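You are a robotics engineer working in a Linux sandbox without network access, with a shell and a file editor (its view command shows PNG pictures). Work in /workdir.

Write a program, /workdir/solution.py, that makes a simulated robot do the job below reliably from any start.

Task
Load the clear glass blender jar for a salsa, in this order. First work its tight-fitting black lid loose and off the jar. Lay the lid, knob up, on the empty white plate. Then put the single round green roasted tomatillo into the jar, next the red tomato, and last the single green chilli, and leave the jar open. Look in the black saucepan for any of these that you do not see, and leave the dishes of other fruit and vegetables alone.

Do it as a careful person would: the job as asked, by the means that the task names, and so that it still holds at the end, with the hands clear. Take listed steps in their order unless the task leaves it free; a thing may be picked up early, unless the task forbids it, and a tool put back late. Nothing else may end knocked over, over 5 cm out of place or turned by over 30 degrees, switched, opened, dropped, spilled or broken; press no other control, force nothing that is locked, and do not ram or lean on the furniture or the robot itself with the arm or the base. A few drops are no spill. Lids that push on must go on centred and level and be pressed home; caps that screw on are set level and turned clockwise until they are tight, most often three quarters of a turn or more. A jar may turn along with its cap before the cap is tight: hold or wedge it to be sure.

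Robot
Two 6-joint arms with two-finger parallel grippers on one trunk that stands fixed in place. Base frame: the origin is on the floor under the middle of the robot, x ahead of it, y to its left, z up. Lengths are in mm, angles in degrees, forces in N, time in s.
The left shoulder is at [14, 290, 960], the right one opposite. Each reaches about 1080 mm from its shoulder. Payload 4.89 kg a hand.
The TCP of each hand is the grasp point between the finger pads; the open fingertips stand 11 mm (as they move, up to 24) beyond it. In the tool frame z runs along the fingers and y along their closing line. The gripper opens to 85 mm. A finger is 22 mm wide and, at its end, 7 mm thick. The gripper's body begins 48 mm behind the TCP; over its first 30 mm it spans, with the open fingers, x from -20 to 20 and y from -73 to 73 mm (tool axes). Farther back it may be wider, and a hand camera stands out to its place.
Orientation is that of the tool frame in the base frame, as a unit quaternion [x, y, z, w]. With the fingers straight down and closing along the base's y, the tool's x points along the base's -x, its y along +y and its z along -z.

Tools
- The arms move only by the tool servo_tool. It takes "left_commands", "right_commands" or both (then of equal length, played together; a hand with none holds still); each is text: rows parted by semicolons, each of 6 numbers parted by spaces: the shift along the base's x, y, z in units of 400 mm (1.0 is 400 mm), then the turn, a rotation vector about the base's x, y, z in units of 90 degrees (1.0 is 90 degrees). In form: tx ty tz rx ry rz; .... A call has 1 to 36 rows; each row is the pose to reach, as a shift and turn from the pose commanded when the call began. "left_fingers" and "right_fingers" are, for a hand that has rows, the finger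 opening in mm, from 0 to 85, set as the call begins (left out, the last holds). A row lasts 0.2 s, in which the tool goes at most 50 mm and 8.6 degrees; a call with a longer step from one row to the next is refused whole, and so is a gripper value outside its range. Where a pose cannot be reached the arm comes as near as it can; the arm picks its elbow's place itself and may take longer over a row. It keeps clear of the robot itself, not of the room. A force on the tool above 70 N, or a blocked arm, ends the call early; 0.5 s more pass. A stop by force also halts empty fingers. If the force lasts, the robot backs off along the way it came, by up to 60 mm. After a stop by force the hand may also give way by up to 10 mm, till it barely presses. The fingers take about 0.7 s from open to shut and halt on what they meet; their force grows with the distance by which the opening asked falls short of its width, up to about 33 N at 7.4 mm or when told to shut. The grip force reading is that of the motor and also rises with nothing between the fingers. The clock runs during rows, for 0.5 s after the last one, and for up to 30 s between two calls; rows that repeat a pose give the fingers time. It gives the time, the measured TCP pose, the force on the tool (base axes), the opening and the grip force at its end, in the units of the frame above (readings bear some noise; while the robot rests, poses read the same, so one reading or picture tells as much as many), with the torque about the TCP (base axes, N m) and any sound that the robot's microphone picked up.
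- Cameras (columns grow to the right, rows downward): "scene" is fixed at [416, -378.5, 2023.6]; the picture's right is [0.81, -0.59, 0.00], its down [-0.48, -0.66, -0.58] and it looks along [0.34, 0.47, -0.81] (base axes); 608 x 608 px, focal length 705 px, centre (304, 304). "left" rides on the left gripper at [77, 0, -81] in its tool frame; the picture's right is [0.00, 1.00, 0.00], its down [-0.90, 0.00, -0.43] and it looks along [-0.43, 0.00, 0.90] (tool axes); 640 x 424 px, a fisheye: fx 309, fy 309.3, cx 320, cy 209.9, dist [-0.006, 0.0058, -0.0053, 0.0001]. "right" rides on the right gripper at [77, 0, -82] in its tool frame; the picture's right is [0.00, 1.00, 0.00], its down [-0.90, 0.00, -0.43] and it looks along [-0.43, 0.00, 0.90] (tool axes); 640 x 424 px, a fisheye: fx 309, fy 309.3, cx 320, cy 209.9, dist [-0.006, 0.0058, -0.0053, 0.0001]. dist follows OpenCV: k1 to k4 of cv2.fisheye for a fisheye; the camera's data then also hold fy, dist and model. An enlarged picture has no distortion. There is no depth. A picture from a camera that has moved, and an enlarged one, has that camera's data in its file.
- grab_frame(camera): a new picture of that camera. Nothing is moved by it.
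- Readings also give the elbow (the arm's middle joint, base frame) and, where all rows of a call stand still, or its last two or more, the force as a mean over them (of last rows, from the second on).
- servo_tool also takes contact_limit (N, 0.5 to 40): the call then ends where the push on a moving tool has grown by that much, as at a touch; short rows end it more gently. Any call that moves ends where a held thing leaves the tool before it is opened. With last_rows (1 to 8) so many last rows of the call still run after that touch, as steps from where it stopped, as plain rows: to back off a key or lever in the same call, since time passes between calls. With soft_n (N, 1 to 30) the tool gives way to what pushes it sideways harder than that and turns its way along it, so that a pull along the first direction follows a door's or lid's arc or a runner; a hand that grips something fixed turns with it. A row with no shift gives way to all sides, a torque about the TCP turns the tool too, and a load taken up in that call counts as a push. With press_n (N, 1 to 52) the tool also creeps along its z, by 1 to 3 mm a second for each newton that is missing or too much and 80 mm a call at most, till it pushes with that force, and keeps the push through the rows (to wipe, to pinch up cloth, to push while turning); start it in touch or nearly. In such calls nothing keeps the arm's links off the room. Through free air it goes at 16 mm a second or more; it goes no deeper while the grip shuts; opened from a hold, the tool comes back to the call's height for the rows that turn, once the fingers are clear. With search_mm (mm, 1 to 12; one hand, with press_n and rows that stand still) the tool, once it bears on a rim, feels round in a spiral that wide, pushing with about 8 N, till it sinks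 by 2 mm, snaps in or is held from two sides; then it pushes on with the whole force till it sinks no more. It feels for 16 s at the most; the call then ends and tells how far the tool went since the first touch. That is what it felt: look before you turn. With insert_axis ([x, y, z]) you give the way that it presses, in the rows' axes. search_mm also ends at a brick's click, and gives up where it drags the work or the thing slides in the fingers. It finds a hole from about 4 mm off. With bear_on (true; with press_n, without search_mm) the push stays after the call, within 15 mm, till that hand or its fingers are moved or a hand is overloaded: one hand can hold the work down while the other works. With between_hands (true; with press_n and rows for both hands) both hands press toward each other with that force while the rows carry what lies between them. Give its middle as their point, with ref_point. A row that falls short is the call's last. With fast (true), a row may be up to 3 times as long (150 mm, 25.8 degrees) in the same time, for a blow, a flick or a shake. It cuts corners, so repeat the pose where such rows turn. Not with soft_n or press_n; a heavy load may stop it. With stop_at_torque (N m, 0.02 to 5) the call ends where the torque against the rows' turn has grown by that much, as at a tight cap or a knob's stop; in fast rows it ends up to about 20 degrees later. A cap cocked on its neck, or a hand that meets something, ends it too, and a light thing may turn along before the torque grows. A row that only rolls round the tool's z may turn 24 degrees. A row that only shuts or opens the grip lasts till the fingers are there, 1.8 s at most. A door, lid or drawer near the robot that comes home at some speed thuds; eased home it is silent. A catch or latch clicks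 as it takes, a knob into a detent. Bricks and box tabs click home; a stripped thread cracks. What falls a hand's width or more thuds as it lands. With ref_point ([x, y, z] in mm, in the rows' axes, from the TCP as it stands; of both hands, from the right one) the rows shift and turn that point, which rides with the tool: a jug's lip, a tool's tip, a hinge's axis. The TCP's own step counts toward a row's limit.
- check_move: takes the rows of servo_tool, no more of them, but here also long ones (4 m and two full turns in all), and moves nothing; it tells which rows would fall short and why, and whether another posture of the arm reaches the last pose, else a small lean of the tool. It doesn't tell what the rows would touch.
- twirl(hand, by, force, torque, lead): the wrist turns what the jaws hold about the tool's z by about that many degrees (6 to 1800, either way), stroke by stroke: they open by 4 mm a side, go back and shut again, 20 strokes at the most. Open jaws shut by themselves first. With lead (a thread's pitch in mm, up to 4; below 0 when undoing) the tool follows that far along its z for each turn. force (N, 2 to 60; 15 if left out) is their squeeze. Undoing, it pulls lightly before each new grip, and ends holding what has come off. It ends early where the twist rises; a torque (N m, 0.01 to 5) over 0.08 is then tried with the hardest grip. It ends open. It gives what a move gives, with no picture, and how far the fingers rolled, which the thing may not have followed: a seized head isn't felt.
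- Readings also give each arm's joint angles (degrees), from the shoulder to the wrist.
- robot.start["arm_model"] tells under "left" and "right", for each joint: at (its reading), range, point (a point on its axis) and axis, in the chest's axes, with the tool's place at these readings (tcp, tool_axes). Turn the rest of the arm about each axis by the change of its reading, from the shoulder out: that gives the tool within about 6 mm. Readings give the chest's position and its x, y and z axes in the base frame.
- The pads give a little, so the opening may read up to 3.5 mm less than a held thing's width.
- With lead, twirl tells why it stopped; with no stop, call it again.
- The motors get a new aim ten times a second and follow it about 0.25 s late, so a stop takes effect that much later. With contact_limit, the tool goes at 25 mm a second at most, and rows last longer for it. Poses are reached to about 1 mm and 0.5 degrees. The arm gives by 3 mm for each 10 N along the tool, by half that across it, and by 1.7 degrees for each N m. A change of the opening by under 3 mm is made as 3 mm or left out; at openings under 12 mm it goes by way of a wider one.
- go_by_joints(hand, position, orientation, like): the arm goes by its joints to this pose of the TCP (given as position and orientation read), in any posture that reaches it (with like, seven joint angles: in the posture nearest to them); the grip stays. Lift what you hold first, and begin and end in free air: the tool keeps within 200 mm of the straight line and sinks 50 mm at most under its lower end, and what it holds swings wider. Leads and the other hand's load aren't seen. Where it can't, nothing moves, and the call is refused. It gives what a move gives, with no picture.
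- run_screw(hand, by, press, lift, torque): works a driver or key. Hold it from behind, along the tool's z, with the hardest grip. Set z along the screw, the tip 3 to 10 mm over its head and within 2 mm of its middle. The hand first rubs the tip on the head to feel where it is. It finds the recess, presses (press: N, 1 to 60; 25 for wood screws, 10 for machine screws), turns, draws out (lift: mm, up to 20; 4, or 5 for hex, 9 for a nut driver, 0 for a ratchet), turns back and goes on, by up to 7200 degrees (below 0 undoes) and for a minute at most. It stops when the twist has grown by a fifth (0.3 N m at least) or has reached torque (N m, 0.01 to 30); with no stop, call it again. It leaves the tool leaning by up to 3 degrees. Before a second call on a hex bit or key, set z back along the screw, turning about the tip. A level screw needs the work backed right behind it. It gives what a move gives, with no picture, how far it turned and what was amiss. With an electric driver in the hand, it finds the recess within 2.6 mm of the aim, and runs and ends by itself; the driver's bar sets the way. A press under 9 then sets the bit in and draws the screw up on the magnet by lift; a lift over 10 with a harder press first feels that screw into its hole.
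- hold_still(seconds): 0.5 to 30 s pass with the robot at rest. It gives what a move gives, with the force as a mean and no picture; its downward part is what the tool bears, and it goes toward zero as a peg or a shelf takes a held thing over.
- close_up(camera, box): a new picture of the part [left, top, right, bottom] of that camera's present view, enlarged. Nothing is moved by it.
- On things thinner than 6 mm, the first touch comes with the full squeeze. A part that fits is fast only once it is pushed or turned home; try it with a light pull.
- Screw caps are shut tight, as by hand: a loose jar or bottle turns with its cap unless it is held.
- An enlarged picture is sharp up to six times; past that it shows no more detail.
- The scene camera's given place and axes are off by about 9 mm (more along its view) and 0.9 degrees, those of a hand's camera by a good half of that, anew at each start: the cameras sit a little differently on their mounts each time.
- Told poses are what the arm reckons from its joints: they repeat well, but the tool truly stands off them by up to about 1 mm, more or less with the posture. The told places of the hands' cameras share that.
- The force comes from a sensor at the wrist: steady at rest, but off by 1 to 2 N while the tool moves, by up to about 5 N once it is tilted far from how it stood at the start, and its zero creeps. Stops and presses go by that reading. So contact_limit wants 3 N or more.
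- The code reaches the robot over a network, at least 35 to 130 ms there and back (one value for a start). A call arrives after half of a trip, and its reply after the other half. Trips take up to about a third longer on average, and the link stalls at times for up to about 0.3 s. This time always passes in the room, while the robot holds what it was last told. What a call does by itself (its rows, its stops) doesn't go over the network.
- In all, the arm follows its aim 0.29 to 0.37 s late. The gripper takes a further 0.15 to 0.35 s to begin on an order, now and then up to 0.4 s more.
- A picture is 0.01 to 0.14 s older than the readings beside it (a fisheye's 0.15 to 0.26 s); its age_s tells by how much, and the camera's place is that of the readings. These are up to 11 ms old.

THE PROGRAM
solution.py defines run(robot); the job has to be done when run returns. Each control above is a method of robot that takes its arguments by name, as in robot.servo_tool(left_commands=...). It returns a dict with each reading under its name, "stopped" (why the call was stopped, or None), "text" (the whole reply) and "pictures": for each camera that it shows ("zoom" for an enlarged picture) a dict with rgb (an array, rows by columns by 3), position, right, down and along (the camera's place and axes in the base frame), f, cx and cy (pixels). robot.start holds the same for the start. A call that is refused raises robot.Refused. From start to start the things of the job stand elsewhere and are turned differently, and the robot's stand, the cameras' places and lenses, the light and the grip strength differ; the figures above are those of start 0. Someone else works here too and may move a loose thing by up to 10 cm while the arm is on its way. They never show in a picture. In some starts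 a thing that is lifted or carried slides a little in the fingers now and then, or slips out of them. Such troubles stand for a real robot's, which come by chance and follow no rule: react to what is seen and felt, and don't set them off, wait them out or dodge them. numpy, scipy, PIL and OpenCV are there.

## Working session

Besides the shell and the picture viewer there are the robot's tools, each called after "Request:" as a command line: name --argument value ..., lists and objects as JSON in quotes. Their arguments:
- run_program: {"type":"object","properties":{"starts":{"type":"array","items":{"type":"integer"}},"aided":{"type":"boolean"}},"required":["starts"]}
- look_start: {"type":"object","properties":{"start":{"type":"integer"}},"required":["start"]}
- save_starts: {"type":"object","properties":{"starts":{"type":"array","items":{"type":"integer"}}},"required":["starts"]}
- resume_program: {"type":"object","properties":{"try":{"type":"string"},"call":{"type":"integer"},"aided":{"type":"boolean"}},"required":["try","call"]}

Start 0 reads:
clock: 0.0
left_position: [345.8, 176.6, 1386.9]
left_orientation: [-0.004, 1.0, 0.001, 0.0]
left_wrist_force: [0.0, 0.0, 0.0]
left_wrist_torque: [0.0, 0.0, 0.0]
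left_opening: 85.1
left_grip_force: 0.0
left_joint angles: [19.6, -7.2, 0.0, 58.1, 50.9, 90.1, 20.2]
left_elbow: [7.9, 430.8, 1382.1]
right_position: [375.8, -96.9, 1326.3]
right_orientation: [0.0, 1.0, 0.0, 0.0]
right_wrist_force: [0.0, 0.0, 0.0]
right_wrist_torque: [0.0, 0.0, 0.0]
right_opening: 85.1
right_grip_force: 0.0
right_joint angles: [28.4, -2.0, 0.0, 64.1, 62.1, 90.0, 28.4]
right_elbow: [42.9, -421.0, 1384.9]
chest position: [0.0, -0.1, 960.1]
chest axes: [[1.0, -0.0004, 0.0], [0.0004, 1.0, 0.0], [0.0, 0.0, 1.0]]
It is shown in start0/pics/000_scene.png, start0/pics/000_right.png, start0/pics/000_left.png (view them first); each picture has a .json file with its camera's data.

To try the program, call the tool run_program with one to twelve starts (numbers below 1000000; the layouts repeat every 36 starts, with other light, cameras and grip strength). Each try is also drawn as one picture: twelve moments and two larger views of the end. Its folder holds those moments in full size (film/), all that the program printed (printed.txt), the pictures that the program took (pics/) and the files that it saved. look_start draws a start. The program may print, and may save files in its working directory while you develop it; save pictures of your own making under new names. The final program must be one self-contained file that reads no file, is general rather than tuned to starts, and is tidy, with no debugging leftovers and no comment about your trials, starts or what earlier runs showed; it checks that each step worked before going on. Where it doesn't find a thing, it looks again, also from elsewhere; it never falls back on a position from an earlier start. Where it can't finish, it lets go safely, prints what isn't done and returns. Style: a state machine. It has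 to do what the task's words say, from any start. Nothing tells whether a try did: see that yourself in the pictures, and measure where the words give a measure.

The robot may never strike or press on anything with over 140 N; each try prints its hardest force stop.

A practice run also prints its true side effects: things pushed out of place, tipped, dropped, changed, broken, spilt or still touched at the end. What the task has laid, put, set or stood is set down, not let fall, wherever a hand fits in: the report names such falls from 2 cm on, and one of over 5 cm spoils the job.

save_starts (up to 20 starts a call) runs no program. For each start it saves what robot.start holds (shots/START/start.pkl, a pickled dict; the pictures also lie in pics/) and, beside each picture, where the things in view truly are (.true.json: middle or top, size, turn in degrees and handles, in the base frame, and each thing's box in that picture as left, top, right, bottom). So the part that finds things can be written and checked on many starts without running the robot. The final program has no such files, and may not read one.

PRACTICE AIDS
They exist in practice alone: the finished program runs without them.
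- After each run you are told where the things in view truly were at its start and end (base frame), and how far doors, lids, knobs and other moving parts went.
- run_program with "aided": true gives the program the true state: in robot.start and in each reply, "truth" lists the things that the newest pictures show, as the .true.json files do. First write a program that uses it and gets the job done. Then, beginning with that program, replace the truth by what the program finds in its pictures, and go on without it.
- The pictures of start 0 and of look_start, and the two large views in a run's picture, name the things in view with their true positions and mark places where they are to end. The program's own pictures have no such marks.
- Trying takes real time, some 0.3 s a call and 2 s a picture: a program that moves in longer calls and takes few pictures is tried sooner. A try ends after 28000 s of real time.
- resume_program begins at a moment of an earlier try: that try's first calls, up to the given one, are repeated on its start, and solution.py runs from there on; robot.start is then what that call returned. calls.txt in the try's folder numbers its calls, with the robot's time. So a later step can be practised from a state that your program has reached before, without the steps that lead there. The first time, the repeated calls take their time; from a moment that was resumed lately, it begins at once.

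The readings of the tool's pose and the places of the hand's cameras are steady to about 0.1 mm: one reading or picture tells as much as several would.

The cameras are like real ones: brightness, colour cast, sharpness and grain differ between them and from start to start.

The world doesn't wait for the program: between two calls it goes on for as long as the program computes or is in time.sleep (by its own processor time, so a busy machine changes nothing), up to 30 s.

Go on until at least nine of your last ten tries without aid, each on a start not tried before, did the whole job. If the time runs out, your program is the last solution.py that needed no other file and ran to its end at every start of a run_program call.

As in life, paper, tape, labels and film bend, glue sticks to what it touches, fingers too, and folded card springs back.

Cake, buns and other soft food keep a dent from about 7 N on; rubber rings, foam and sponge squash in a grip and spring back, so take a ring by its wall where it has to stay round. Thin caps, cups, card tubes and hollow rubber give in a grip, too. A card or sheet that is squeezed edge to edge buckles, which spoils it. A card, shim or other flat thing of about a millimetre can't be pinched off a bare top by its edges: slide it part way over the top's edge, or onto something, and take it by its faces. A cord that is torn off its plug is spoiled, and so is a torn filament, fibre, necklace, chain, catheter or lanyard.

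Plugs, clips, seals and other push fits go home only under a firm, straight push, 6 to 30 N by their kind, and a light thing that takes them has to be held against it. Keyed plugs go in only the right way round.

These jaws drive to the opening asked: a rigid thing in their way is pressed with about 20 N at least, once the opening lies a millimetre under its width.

```bash
cd /workdir; ls -laR . | head -50; cat start0/pics/*.json; nproc; python3 --version
```

```text
.:
total 16
drwxr-xr-x  4 agent agent 4096 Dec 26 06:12 .
drwxr-xr-x 22 root  root  4096 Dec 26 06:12 ..
drwxr-xr-x  2 agent agent 4096 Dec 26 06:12 pics
drwxr-xr-x  3 agent agent 4096 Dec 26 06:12 start0

./pics:
total 8
drwxr-xr-x 2 agent agent 4096 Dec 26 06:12 .
drwxr-xr-x 4 agent agent 4096 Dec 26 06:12 ..

./start0:
total 12
drwxr-xr-x 3 agent agent 4096 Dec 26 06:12 .
drwxr-xr-x 4 agent agent 4096 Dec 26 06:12 ..
drwxr-xr-x 2 agent agent 4096 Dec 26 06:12 pics

./start0/pics:
total 1172
drwxr-xr-x 2 agent agent   4096 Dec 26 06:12 .
drwxr-xr-x 3 agent agent   4096 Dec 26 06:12 ..
-rw-r--r-- 1 agent agent    267 Jan  1  1970 000_left.json
-rw-r--r-- 1 agent agent 309277 Jan  1  1970 000_left.png
-rw-r--r-- 1 agent agent    266 Jan  1  1970 000_right.json
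-rw-r--r-- 1 agent agent 387340 Jan  1  1970 000_right.png
-rw-r--r-- 1 agent agent    196 Jan  1  1970 000_scene.json
-rw-r--r-- 1 agent agent 478250 Jan  1  1970 000_scene.png
{"position": [269.4, 175.8, 1468.4], "right": [-0.0101, 1.0, 0.0016], "down": [0.9023, 0.0084, 0.431], "along": [0.431, 0.0059, -0.9023], "f": 309.0, "cx": 320.0, "cy": 209.9, "fy": 309.3, "dist": [-0.006, 0.0058, -0.0053, 0.0001], "model": "fisheye", "age_s": 0.169}{"position": [299.1, -97.4, 1407.6], "right": [-0.0002, 1.0, 0.0], "down": [0.9026, 0.0001, 0.4306], "along": [0.4306, 0.0001, -0.9026], "f": 309.0, "cx": 320.0, "cy": 209.9, "fy": 309.3, "dist": [-0.006, 0.0058, -0.0053, 0.0001], "model": "fisheye", "age_s": 0.163}{"position": [416.0, -378.5, 2023.6], "right": [0.8091, -0.5877, 0.0], "down": [-0.4768, -0.6564, -0.5847], "along": [0.3436, 0.473, -0.8113], "f": 705.1, "cx": 304.0, "cy": 304.0, "age_s": 0.074}2
Python 3.13.15
```

View /workdir/start0/pics/000_scene.png

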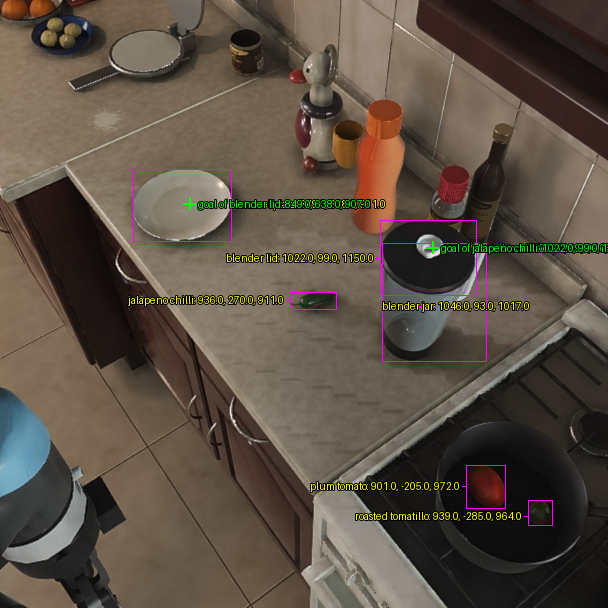

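View /workdir/start0/pics/000_right.png

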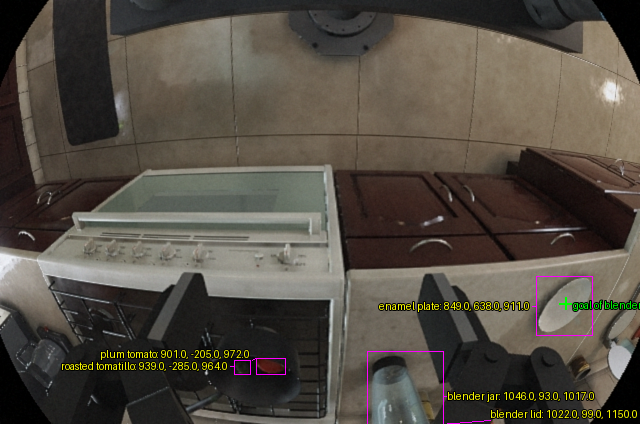

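View /workdir/start0/pics/000_left.png

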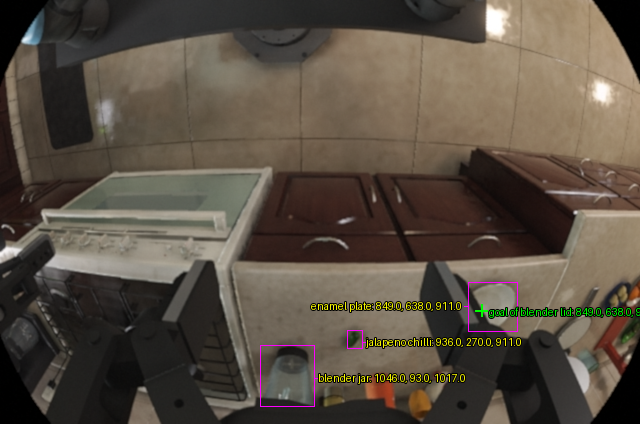

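Request:
save_starts --starts '[0,1,2,3,4,5,6,7,8,9,10,11,12,13,14,15,16,17,18,19]'

```text
shots/0: start.pkl, pics/000_scene.true.json, pics/000_right.true.json, pics/000_left.true.json
shots/1: start.pkl, pics/000_scene.true.json, pics/000_right.true.json, pics/000_left.true.json
shots/2: start.pkl, pics/000_scene.true.json, pics/000_right.true.json, pics/000_left.true.json
shots/3: start.pkl, pics/000_scene.true.json, pics/000_right.true.json, pics/000_left.true.json
shots/4: start.pkl, pics/000_scene.true.json, pics/000_right.true.json, pics/000_left.true.json
shots/5: start.pkl, pics/000_scene.true.json, pics/000_right.true.json, pics/000_left.true.json
shots/6: start.pkl, pics/000_scene.true.json, pics/000_right.true.json, pics/000_left.true.json
shots/7: start.pkl, pics/000_scene.true.json, pics/000_right.true.json, pics/000_left.true.json
shots/8: start.pkl, pics/000_scene.true.json, pics/000_right.true.json, pics/000_left.true.json
shots/9: start.pkl, pics/000_scene.true.json, pics/000_right.true.json, pics/000_left.true.json
shots/10: start.pkl, pics/000_scene.true.json, pics/000_right.true.json, pics/000_left.true.json
shots/11: start.pkl, pics/000_scene.true.json, pics/000_right.true.json, pics/000_left.true.json
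shots/12: start.pkl, pics/000_scene.true.json, pics/000_right.true.json, pics/000_left.true.json
shots/13: start.pkl, pics/000_scene.true.json, pics/000_right.true.json, pics/000_left.true.json
shots/14: start.pkl, pics/000_scene.true.json, pics/000_right.true.json, pics/000_left.true.json
shots/15: start.pkl, pics/000_scene.true.json, pics/000_right.true.json, pics/000_left.true.json
shots/16: start.pkl, pics/000_scene.true.json, pics/000_right.true.json, pics/000_left.true.json
shots/17: start.pkl, pics/000_scene.true.json, pics/000_right.true.json, pics/000_left.true.json
shots/18: start.pkl, pics/000_scene.true.json, pics/000_right.true.json, pics/000_left.true.json
shots/19: start.pkl, pics/000_scene.true.json, pics/000_right.true.json, pics/000_left.true.json
```

Request:
save_starts --starts '[20,21,22,23,24,25,26,27,28,29,30,31,32,33,34,35]'

```text
shots/20: start.pkl, pics/000_scene.true.json, pics/000_right.true.json, pics/000_left.true.json
shots/21: start.pkl, pics/000_scene.true.json, pics/000_right.true.json, pics/000_left.true.json
shots/22: start.pkl, pics/000_scene.true.json, pics/000_right.true.json, pics/000_left.true.json
shots/23: start.pkl, pics/000_scene.true.json, pics/000_right.true.json, pics/000_left.true.json
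shots/24: start.pkl, pics/000_scene.true.json, pics/000_right.true.json, pics/000_left.true.json
shots/25: start.pkl, pics/000_scene.true.json, pics/000_right.true.json, pics/000_left.true.json
shots/26: start.pkl, pics/000_scene.true.json, pics/000_right.true.json, pics/000_left.true.json
shots/27: start.pkl, pics/000_scene.true.json, pics/000_right.true.json, pics/000_left.true.json
shots/28: start.pkl, pics/000_scene.true.json, pics/000_right.true.json, pics/000_left.true.json
shots/29: start.pkl, pics/000_scene.true.json, pics/000_right.true.json, pics/000_left.true.json
shots/30: start.pkl, pics/000_scene.true.json, pics/000_right.true.json, pics/000_left.true.json
shots/31: start.pkl, pics/000_scene.true.json, pics/000_right.true.json, pics/000_left.true.json
shots/32: start.pkl, pics/000_scene.true.json, pics/000_right.true.json, pics/000_left.true.json
shots/33: start.pkl, pics/000_scene.true.json, pics/000_right.true.json, pics/000_left.true.json
shots/34: start.pkl, pics/000_scene.true.json, pics/000_right.true.json, pics/000_left.true.json
shots/35: start.pkl, pics/000_scene.true.json, pics/000_right.true.json, pics/000_left.true.json
```

```bash
cd /workdir; ls -R shots/0; cat shots/0/pics/000_scene.true.json; echo; python3 -c "
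import pickle
s=pickle.load(open('shots/0/start.pkl','rb'))
for k,v in s.items():
    if k=='pictures':
        for c,p in v.items(): print(c,{a:(b if a!='rgb' else b.shape) for a,b in p.items()})
    else: print(k,repr(v))
"; pip list 2>/dev/null; free -g
```

```text
shots/0:
pics
start.pkl

shots/0/pics:
000_left.json
000_left.png
000_left.true.json
000_right.json
000_right.png
000_right.true.json
000_scene.json
000_scene.png
000_scene.true.json
{"time_s": 0.0, "things": [{"name": "blender jar", "centre": [1046.0, 93.0, 1017.0], "size": [194.0, 146.0, 235.0], "yaw": -13.0, "tilt": 0, "foot_top_z": [900.0, 1135.0], "handles": [[1126.0, 75.0, 1047.0]], "box": [382, 243, 486, 361]}, {"name": "blender lid", "centre": [1022.0, 99.0, 1150.0], "size": [152.0, 152.0, 46.0], "yaw": -13.0, "tilt": 0, "foot_top_z": [1127.0, 1173.0], "handles": [[1022.0, 99.0, 1168.0]], "box": [380, 220, 476, 295]}, {"name": "enamel plate", "centre": [849.0, 638.0, 911.0], "size": [210.0, 200.0, 23.0], "yaw": 47.0, "tilt": 0, "foot_top_z": [900.0, 922.0], "box": [133, 169, 231, 241]}, {"name": "roasted tomatillo", "centre": [939.0, -285.0, 964.0], "size": [37.0, 37.0, 31.0], "yaw": -93.0, "tilt": 29, "foot_top_z": [938.0, 989.0], "box": [528, 500, 552, 525]}, {"name": "plum tomato", "centre": [901.0, -205.0, 972.0], "size": [72.0, 50.0, 50.0], "yaw": -95.0, "tilt": 67, "foot_top_z": [939.0, 1005.0], "box": [466, 465, 505, 508]}, {"name": "jalapeno chilli", "centre": [936.0, 270.0, 911.0], "size": [75.0, 28.0, 26.0], "yaw": -8.0, "tilt": 6, "foot_top_z": [894.0, 928.0], "box": [290, 292, 336, 309]}]}
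stopped None
text 'clock: 0.0\nleft_position: [345.8, 176.6, 1386.9]\nleft_orientation: [-0.004, 1.0, 0.001, 0.0]\nleft_wrist_force: [0.0, 0.0, 0.0]\nleft_wrist_torque: [0.0, 0.0, 0.0]\nleft_opening: 85.1\nleft_grip_force: 0.0\nleft_joint angles: [19.6, -7.2, 0.0, 58.1, 50.9, 90.1, 20.2]\nleft_elbow: [7.9, 430.8, 1382.1]\nright_position: [375.8, -96.9, 1326.3]\nright_orientation: [0.0, 1.0, 0.0, 0.0]\nright_wrist_force: [0.0, 0.0, 0.0]\nright_wrist_torque: [0.0, 0.0, 0.0]\nright_opening: 85.1\nright_grip_force: 0.0\nright_joint angles: [28.4, -2.0, 0.0, 64.1, 62.1, 90.0, 28.4]\nright_elbow: [42.9, -421.0, 1384.9]\nchest position: [0.0, -0.1, 960.1]\nchest axes: [[1.0, -0.0004, 0.0], [0.0004, 1.0, 0.0], [0.0, 0.0, 1.0]]'
clock 0.0
left_position [345.8, 176.6, 1386.9]
left_orientation [-0.004, 1.0, 0.001, 0.0]
left_wrist_force [0.0, 0.0, 0.0]
left_wrist_torque [0.0, 0.0, 0.0]
left_opening 85.1
left_grip_force 0.0
left_joint angles [19.6, -7.2, 0.0, 58.1, 50.9, 90.1, 20.2]
left_elbow [7.9, 430.8, 1382.1]
right_position [375.8, -96.9, 1326.3]
right_orientation [0.0, 1.0, 0.0, 0.0]
right_wrist_force [0.0, 0.0, 0.0]
right_wrist_torque [0.0, 0.0, 0.0]
right_opening 85.1
right_grip_force 0.0
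right_joint angles [28.4, -2.0, 0.0, 64.1, 62.1, 90.0, 28.4]
right_elbow [42.9, -421.0, 1384.9]
chest position [0.0, -0.1, 960.1]
chest axes [[1.0, -0.0004, 0.0], [0.0004, 1.0, 0.0], [0.0, 0.0, 1.0]]
scene {'position': array([ 416. , -378.5, 2023.6]), 'right': array([ 0.8091, -0.5877,  0.    ]), 'down': array([-0.4768, -0.6564, -0.5847]), 'along': array([ 0.3436,  0.473 , -0.8113]), 'f': 705.1, 'cx': 304.0, 'cy': 304.0, 'age_s': 0.074, 'rgb': (608, 608, 3)}
right {'position': array([ 299.1,  -97.4, 1407.6]), 'right': array([-2.e-04,  1.e+00,  0.e+00]), 'down': array([9.026e-01, 1.000e-04, 4.306e-01]), 'along': array([ 4.306e-01,  1.000e-04, -9.026e-01]), 'f': 309.0, 'cx': 320.0, 'cy': 209.9, 'fy': 309.3, 'dist': array([-0.006 ,  0.0058, -0.0053,  0.0001]), 'model': 'fisheye', 'age_s': 0.163, 'rgb': (424, 640, 3)}
left {'position': array([ 269.4,  175.8, 1468.4]), 'right': array([-0.0101,  1.    ,  0.0016]), 'down': array([0.9023, 0.0084, 0.431 ]), 'along': array([ 0.431 ,  0.0059, -0.9023]), 'f': 309.0, 'cx': 320.0, 'cy': 209.9, 'fy': 309.3, 'dist': array([-0.006 ,  0.0058, -0.0053,  0.0001]), 'model': 'fisheye', 'age_s': 0.169, 'rgb': (424, 640, 3)}
arm_model {'left': {'at': [19.62, -7.18, 0.0, 58.07, 50.87, 90.14, 20.17], 'range': [[-170.0, 170.0], [-95.0, 112.0], [0.0, 0.0], [2.0, 164.0], [-66.0, 273.0], [-170.0, 170.0], [-175.0, 175.0]], 'point': [[60.0, 420.0, 0.0], [13.7, 290.0, 0.0], [13.7, 290.0, 0.0], [7.6, 431.2, 421.7], [294.1, 329.1, 668.9], [251.5, 209.5, 668.9], [345.7, 176.2, 568.9]], 'axis': [[0.0, 0.0, -1.0], [0.3357, 0.942, 0.0], [0.0, 0.0, 0.0], [0.3357, 0.942, 0.0], [-0.3357, -0.942, 0.0], [0.942, -0.3357, -0.0003], [-0.0005, -0.0024, 1.0]], 'slides': [False, False, False, False, False, False, False], 'tcp': [345.8, 176.5, 426.9], 'tool_axes': [[-1.0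, -0.0096, -0.0006], [-0.0096, 1.0, 0.0024], [0.0005, 0.0024, -1.0]]}, 'right': {'at': [28.4, -2.03, 0.0, 64.12, 62.1, 89.97, 28.41], 'range': [[-170.0, 170.0], [-95.0, 112.0], [0.0, 0.0], [2.0, 164.0], [-66.0, 273.0], [-170.0, 170.0], [-175.0, 175.0]], 'point': [[60.0, -420.0, 0.0], [-5.6, -298.6, 0.0], [-5.6, -298.6, 0.0], [43.4, -421.0, 424.7], [348.1, -256.3, 608.3], [287.7, -144.5, 608.3], [375.7, -96.9, 508.3]], 'axis': [[0.0, 0.0, 1.0], [-0.4756, 0.8797, 0.0], [0.0, 0.0, 0.0], [-0.4756, 0.8797, 0.0], [0.4756, -0.8797, 0.0], [-0.8797, -0.4756, -0.0003], [0.0001, 0.0005, -1.0]], 'slides': [False, False, False, False, False, False, False], 'tcp': [375.7, -96.9, 366.2], 'tool_axes': [[-1.0, 0.0002, -0.0001], [0.0002, 1.0, 0.0005], [0.0001, 0.0005, -1.0]]}}
               total        used        free      shared  buff/cache   available
Mem:               3           0           3           0           0           3
Swap:              0           0           0
```

```bash
cd /workdir; mkdir -p dev view; cat > dev/mont.py <<'E'
import pickle,numpy as np,cv2
for g in range(6):
    ims=[]
    for i in range(g*6,g*6+6):
        s=pickle.load(open(f'shots/{i}/start.pkl','rb'))
        im=s['pictures']['scene']['rgb'][:,:,::-1].copy()
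        cv2.putText(im,str(i),(5,25),0,0.9,(0,255,255),2)
        ims.append(im)
    cv2.imwrite(f'view/m{g}.png',np.vstack([np.hstack(ims[:3]),np.hstack(ims[3:])]))
E
python3 dev/mont.py
```

```text
(no output)
```

View /workdir/view/m0.png

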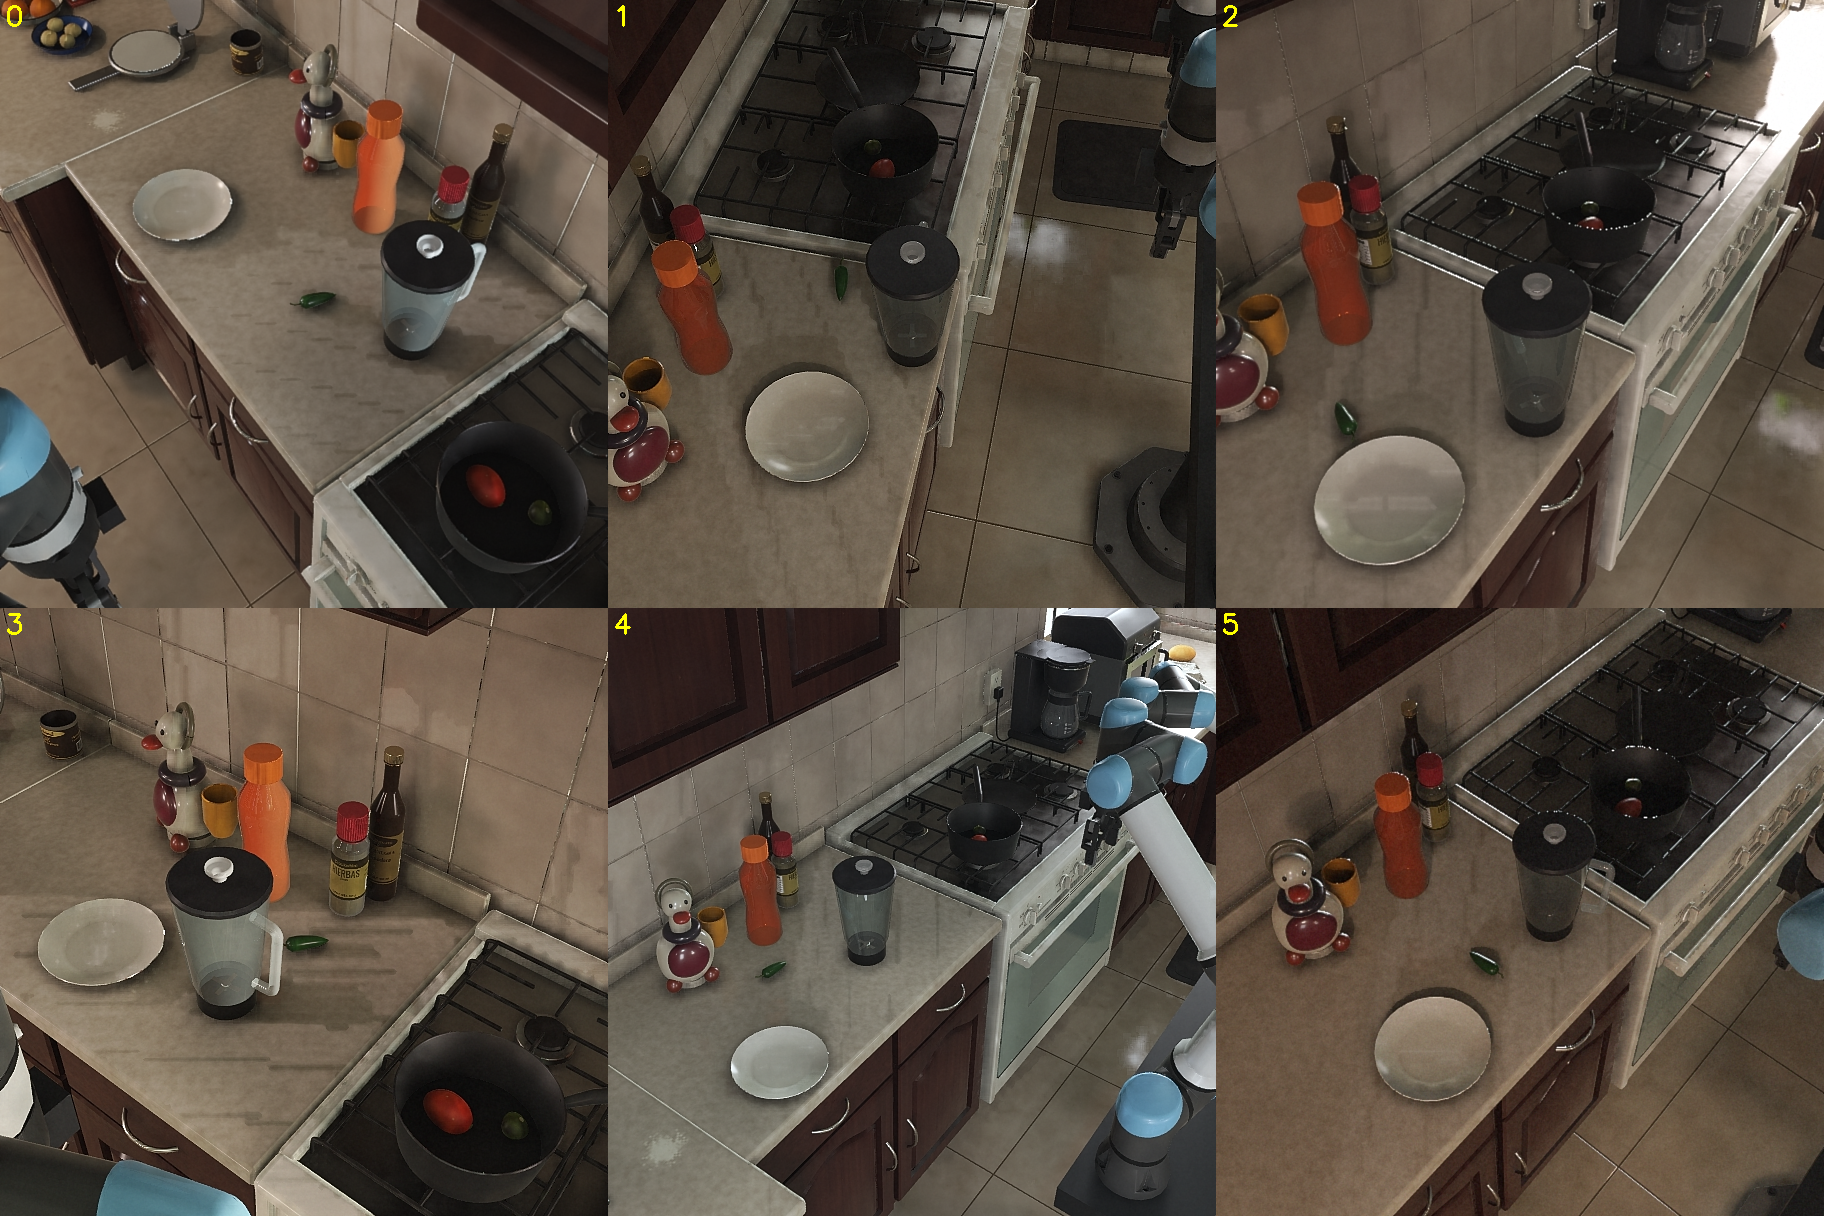

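View /workdir/view/m1.png

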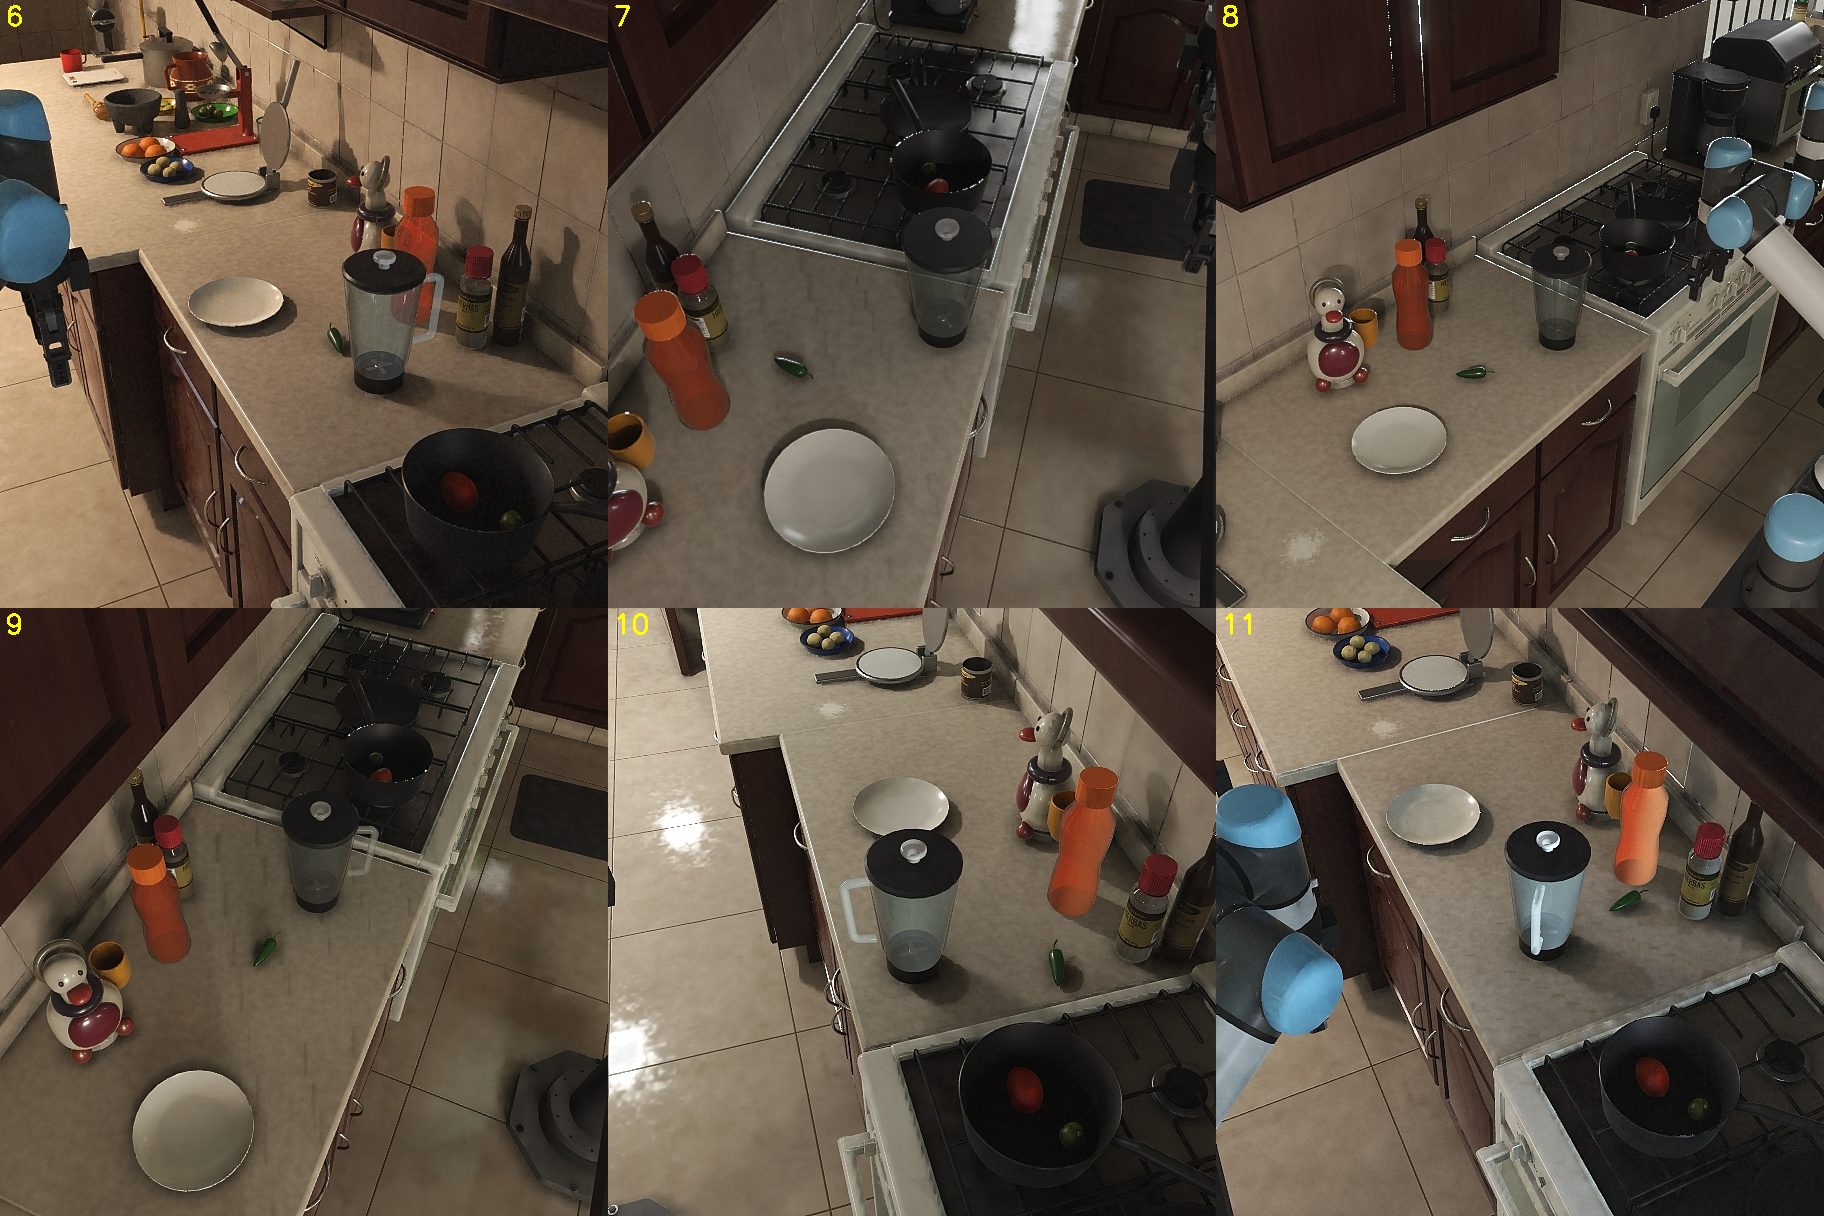

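```bash
cd /workdir; cat > dev/tab.py <<'E'
import pickle,numpy as np,json
for i in range(36):
    s=pickle.load(open(f'shots/{i}/start.pkl','rb'))
    T={}
    for c in ('scene','left','right'):
        for t in json.load(open(f'shots/{i}/pics/000_{c}.true.json'))['things']: T.setdefault(t['name'],t)
    def f(n):
        if n not in T: return '--'
        t=T[n]; return '%d,%d,%d y%d'%(*t['centre'],t['yaw'])
    print(i,'|'.join(f(n) for n in ['blender lid','enamel plate','roasted tomatillo','plum tomato','jalapeno chilli']),'| cam',s['pictures']['scene']['position'].round(), [n for n in T if n not in ['blender jar','blender lid','enamel plate','roasted tomatillo','plum tomato','jalapeno chilli']])
E
python3 dev/tab.py; python3 -c "
import cv2,scipy,numpy;print(cv2.__version__,scipy.__version__,numpy.__version__)
import importlib
for m in ['torch','sklearn','skimage','matplotlib','numba','mujoco']:
    try: importlib.import_module(m);print(m,'ok')
    except Exception as e: print(m,'no')
"; which gcc g++ cc
```

```text
0 1022,99,1150 y-13|849,638,911 y47|939,-285,964 y-93|901,-205,972 y-95|936,270,911 y-8 | cam [ 416. -378. 2024.] []
1 709,139,1150 y-87|845,348,911 y84|889,-285,964 y-93|851,-205,972 y-95|870,38,911 y110 | cam [ 532.  960. 2194.] []
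2 727,128,1150 y-38|809,379,911 y-92|889,-335,964 y-93|851,-255,972 y-95|969,308,911 y-22 | cam [ 338.  765. 1792.] []
3 915,202,1150 y-93|868,440,911 y152|939,-285,964 y-93|901,-205,972 y-95|1088,172,911 y-29 | cam [ 261. -426. 1904.] []
4 854,298,1150 y-13|765,709,911 y-152|889,-285,964 y-93|851,-205,972 y-95|994,487,911 y-88 | cam [-185. 1550. 2252.] []
5 820,91,1150 y-159|795,455,911 y149|889,-285,964 y-93|851,-205,972 y-95|853,258,911 y4 | cam [ 208.  904. 2269.] []
6 979,182,1150 y-12|823,550,911 y-70|939,-284,964 y-93|901,-205,972 y-95|959,320,911 y-94 | cam [ 306. -950. 1875.] []
7 704,45,1150 y-137|791,421,911 y136|839,-334,964 y-93|801,-255,972 y-95|950,220,911 y-8 | cam [ 521.  817. 1916.] []
8 832,147,1150 y-92|861,685,911 y-70|889,-285,964 y-93|851,-205,972 y-95|899,408,911 y45 | cam [-183. 1564. 2230.] []
9 877,131,1150 y-158|877,702,911 y179|889,-285,964 y-93|851,-205,972 y-95|917,322,911 y88 | cam [ 573.  967. 2056.] []
10 777,120,1150 y176|865,536,911 y-66|889,-285,964 y-93|851,-205,972 y-95|1015,31,911 y-102 | cam [ 562. -640. 1869.] []
11 848,183,1150 y-126|786,616,911 y158|889,-284,964 y-93|851,-205,972 y-95|1041,200,911 y-166 | cam [ 331. -774. 2128.] []
12 909,90,1150 y-81|926,581,911 y106|939,-335,964 y-93|901,-255,972 y-95|950,321,911 y90 | cam [ 287. -531. 1974.] []
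13 863,87,1150 y40|746,662,911 y178|889,-284,964 y-93|851,-205,972 y-95|919,596,911 y126 | cam [ 484. -531. 1908.] []
14 745,113,1150 y-3|786,548,911 y-41|889,-285,964 y-93|851,-205,972 y-95|936,184,911 y-97 | cam [ 232.  760. 1994.] []
15 777,18,1150 y96|879,575,911 y75|889,-335,964 y-93|851,-255,972 y-95|841,337,911 y-110 | cam [ 357. -624. 1907.] []
16 903,15,1150 y25|873,516,911 y-155|889,-334,964 y-93|851,-255,972 y-95|949,227,911 y-174 | cam [ -78. 1024. 2013.] []
17 755,173,1150 y50|764,623,911 y-152|889,-284,964 y-93|851,-205,972 y-95|1061,191,911 y3 | cam [ 457. -424. 1987.] []
18 803,38,1150 y-178|699,382,911 y-121|839,-335,964 y-93|801,-255,972 y-95|989,169,911 y178 | cam [ 387.  732. 1848.] []
19 725,3,1150 y72|776,580,911 y-173|839,-335,964 y-93|801,-255,972 y-95|894,94,911 y166 | cam [ 321. -674. 1779.] []
20 828,62,1150 y-29|784,423,911 y146|889,-334,964 y-93|851,-255,972 y-95|1013,237,911 y-44 | cam [ 774.  845. 1876.] []
21 774,124,1150 y-20|823,396,911 y7|939,-284,964 y-93|901,-205,972 y-95|1035,528,911 y-93 | cam [ 820.  860. 1951.] []
22 759,211,1150 y-172|769,502,911 y-175|889,-285,964 y-93|851,-205,972 y-95|1002,163,911 y173 | cam [ 498. -520. 1904.] []
23 826,39,1150 y-10|797,486,911 y38|889,-335,964 y-93|851,-255,972 y-95|770,268,911 y-85 | cam [ 270. -461. 1987.] []
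24 880,37,1150 y47|782,593,911 y-9|889,-285,964 y-93|851,-205,972 y-95|740,261,911 y-163 | cam [ 477.  799. 2033.] []
25 713,32,1150 y-70|718,511,911 y-179|839,-335,964 y-93|801,-255,972 y-95|880,286,911 y120 | cam [ 601. -580. 1927.] []
26 947,125,1150 y55|865,643,911 y0|939,-284,964 y-93|901,-205,972 y-95|1034,487,911 y-83 | cam [ 269.  790. 2000.] []
27 797,98,1150 y103|768,465,911 y164|889,-485,964 y-93|850,-405,972 y-95|964,8,911 y140 | cam [ 242. -430. 2066.] []
28 867,-53,1150 y54|697,401,911 y-166|839,-435,964 y-93|800,-355,972 y-95|961,202,911 y141 | cam [ 870.  774. 1852.] []
29 797,-56,1150 y133|802,386,911 y56|889,-385,964 y-93|851,-305,972 y-95|995,-4,911 y138 | cam [ 262. -918. 2071.] []
30 783,118,1150 y-28|884,362,911 y-161|939,-284,964 y-93|901,-205,972 y-95|980,80,911 y-101 | cam [ 828.  746. 1958.] []
31 906,72,1150 y161|819,494,911 y-74|889,-285,964 y-93|851,-205,972 y-95|913,260,911 y26 | cam [ 115.  757. 1815.] []
32 762,133,1150 y25|850,639,911 y132|889,-335,964 y-93|851,-255,972 y-95|944,340,911 y-10 | cam [ -20.  834. 1856.] []
33 874,59,1150 y142|856,715,911 y-31|939,-285,964 y-93|901,-205,972 y-95|1000,293,911 y-18 | cam [ 318. -450. 2003.] []
34 885,72,1150 y7|809,434,911 y173|939,-285,964 y-93|901,-205,972 y-95|1082,232,911 y152 | cam [ -12.  935. 1915.] []
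35 983,104,1150 y-106|878,554,911 y164|939,-285,964 y-93|901,-205,972 y-95|957,303,911 y87 | cam [  547. -1018.  1925.] []
4.12.0 1.16.1 2.3.5
torch no
sklearn no
skimage no
matplotlib no
numba no
mujoco okwhich: no gcc in (/usr/local/sbin:/usr/local/bin:/usr/sbin:/usr/bin:/sbin:/bin)
which: no g++ in (/usr/local/sbin:/usr/local/bin:/usr/sbin:/usr/bin:/sbin:/bin)
which: no cc in (/usr/local/sbin:/usr/local/bin:/usr/sbin:/usr/bin:/sbin:/bin)
```

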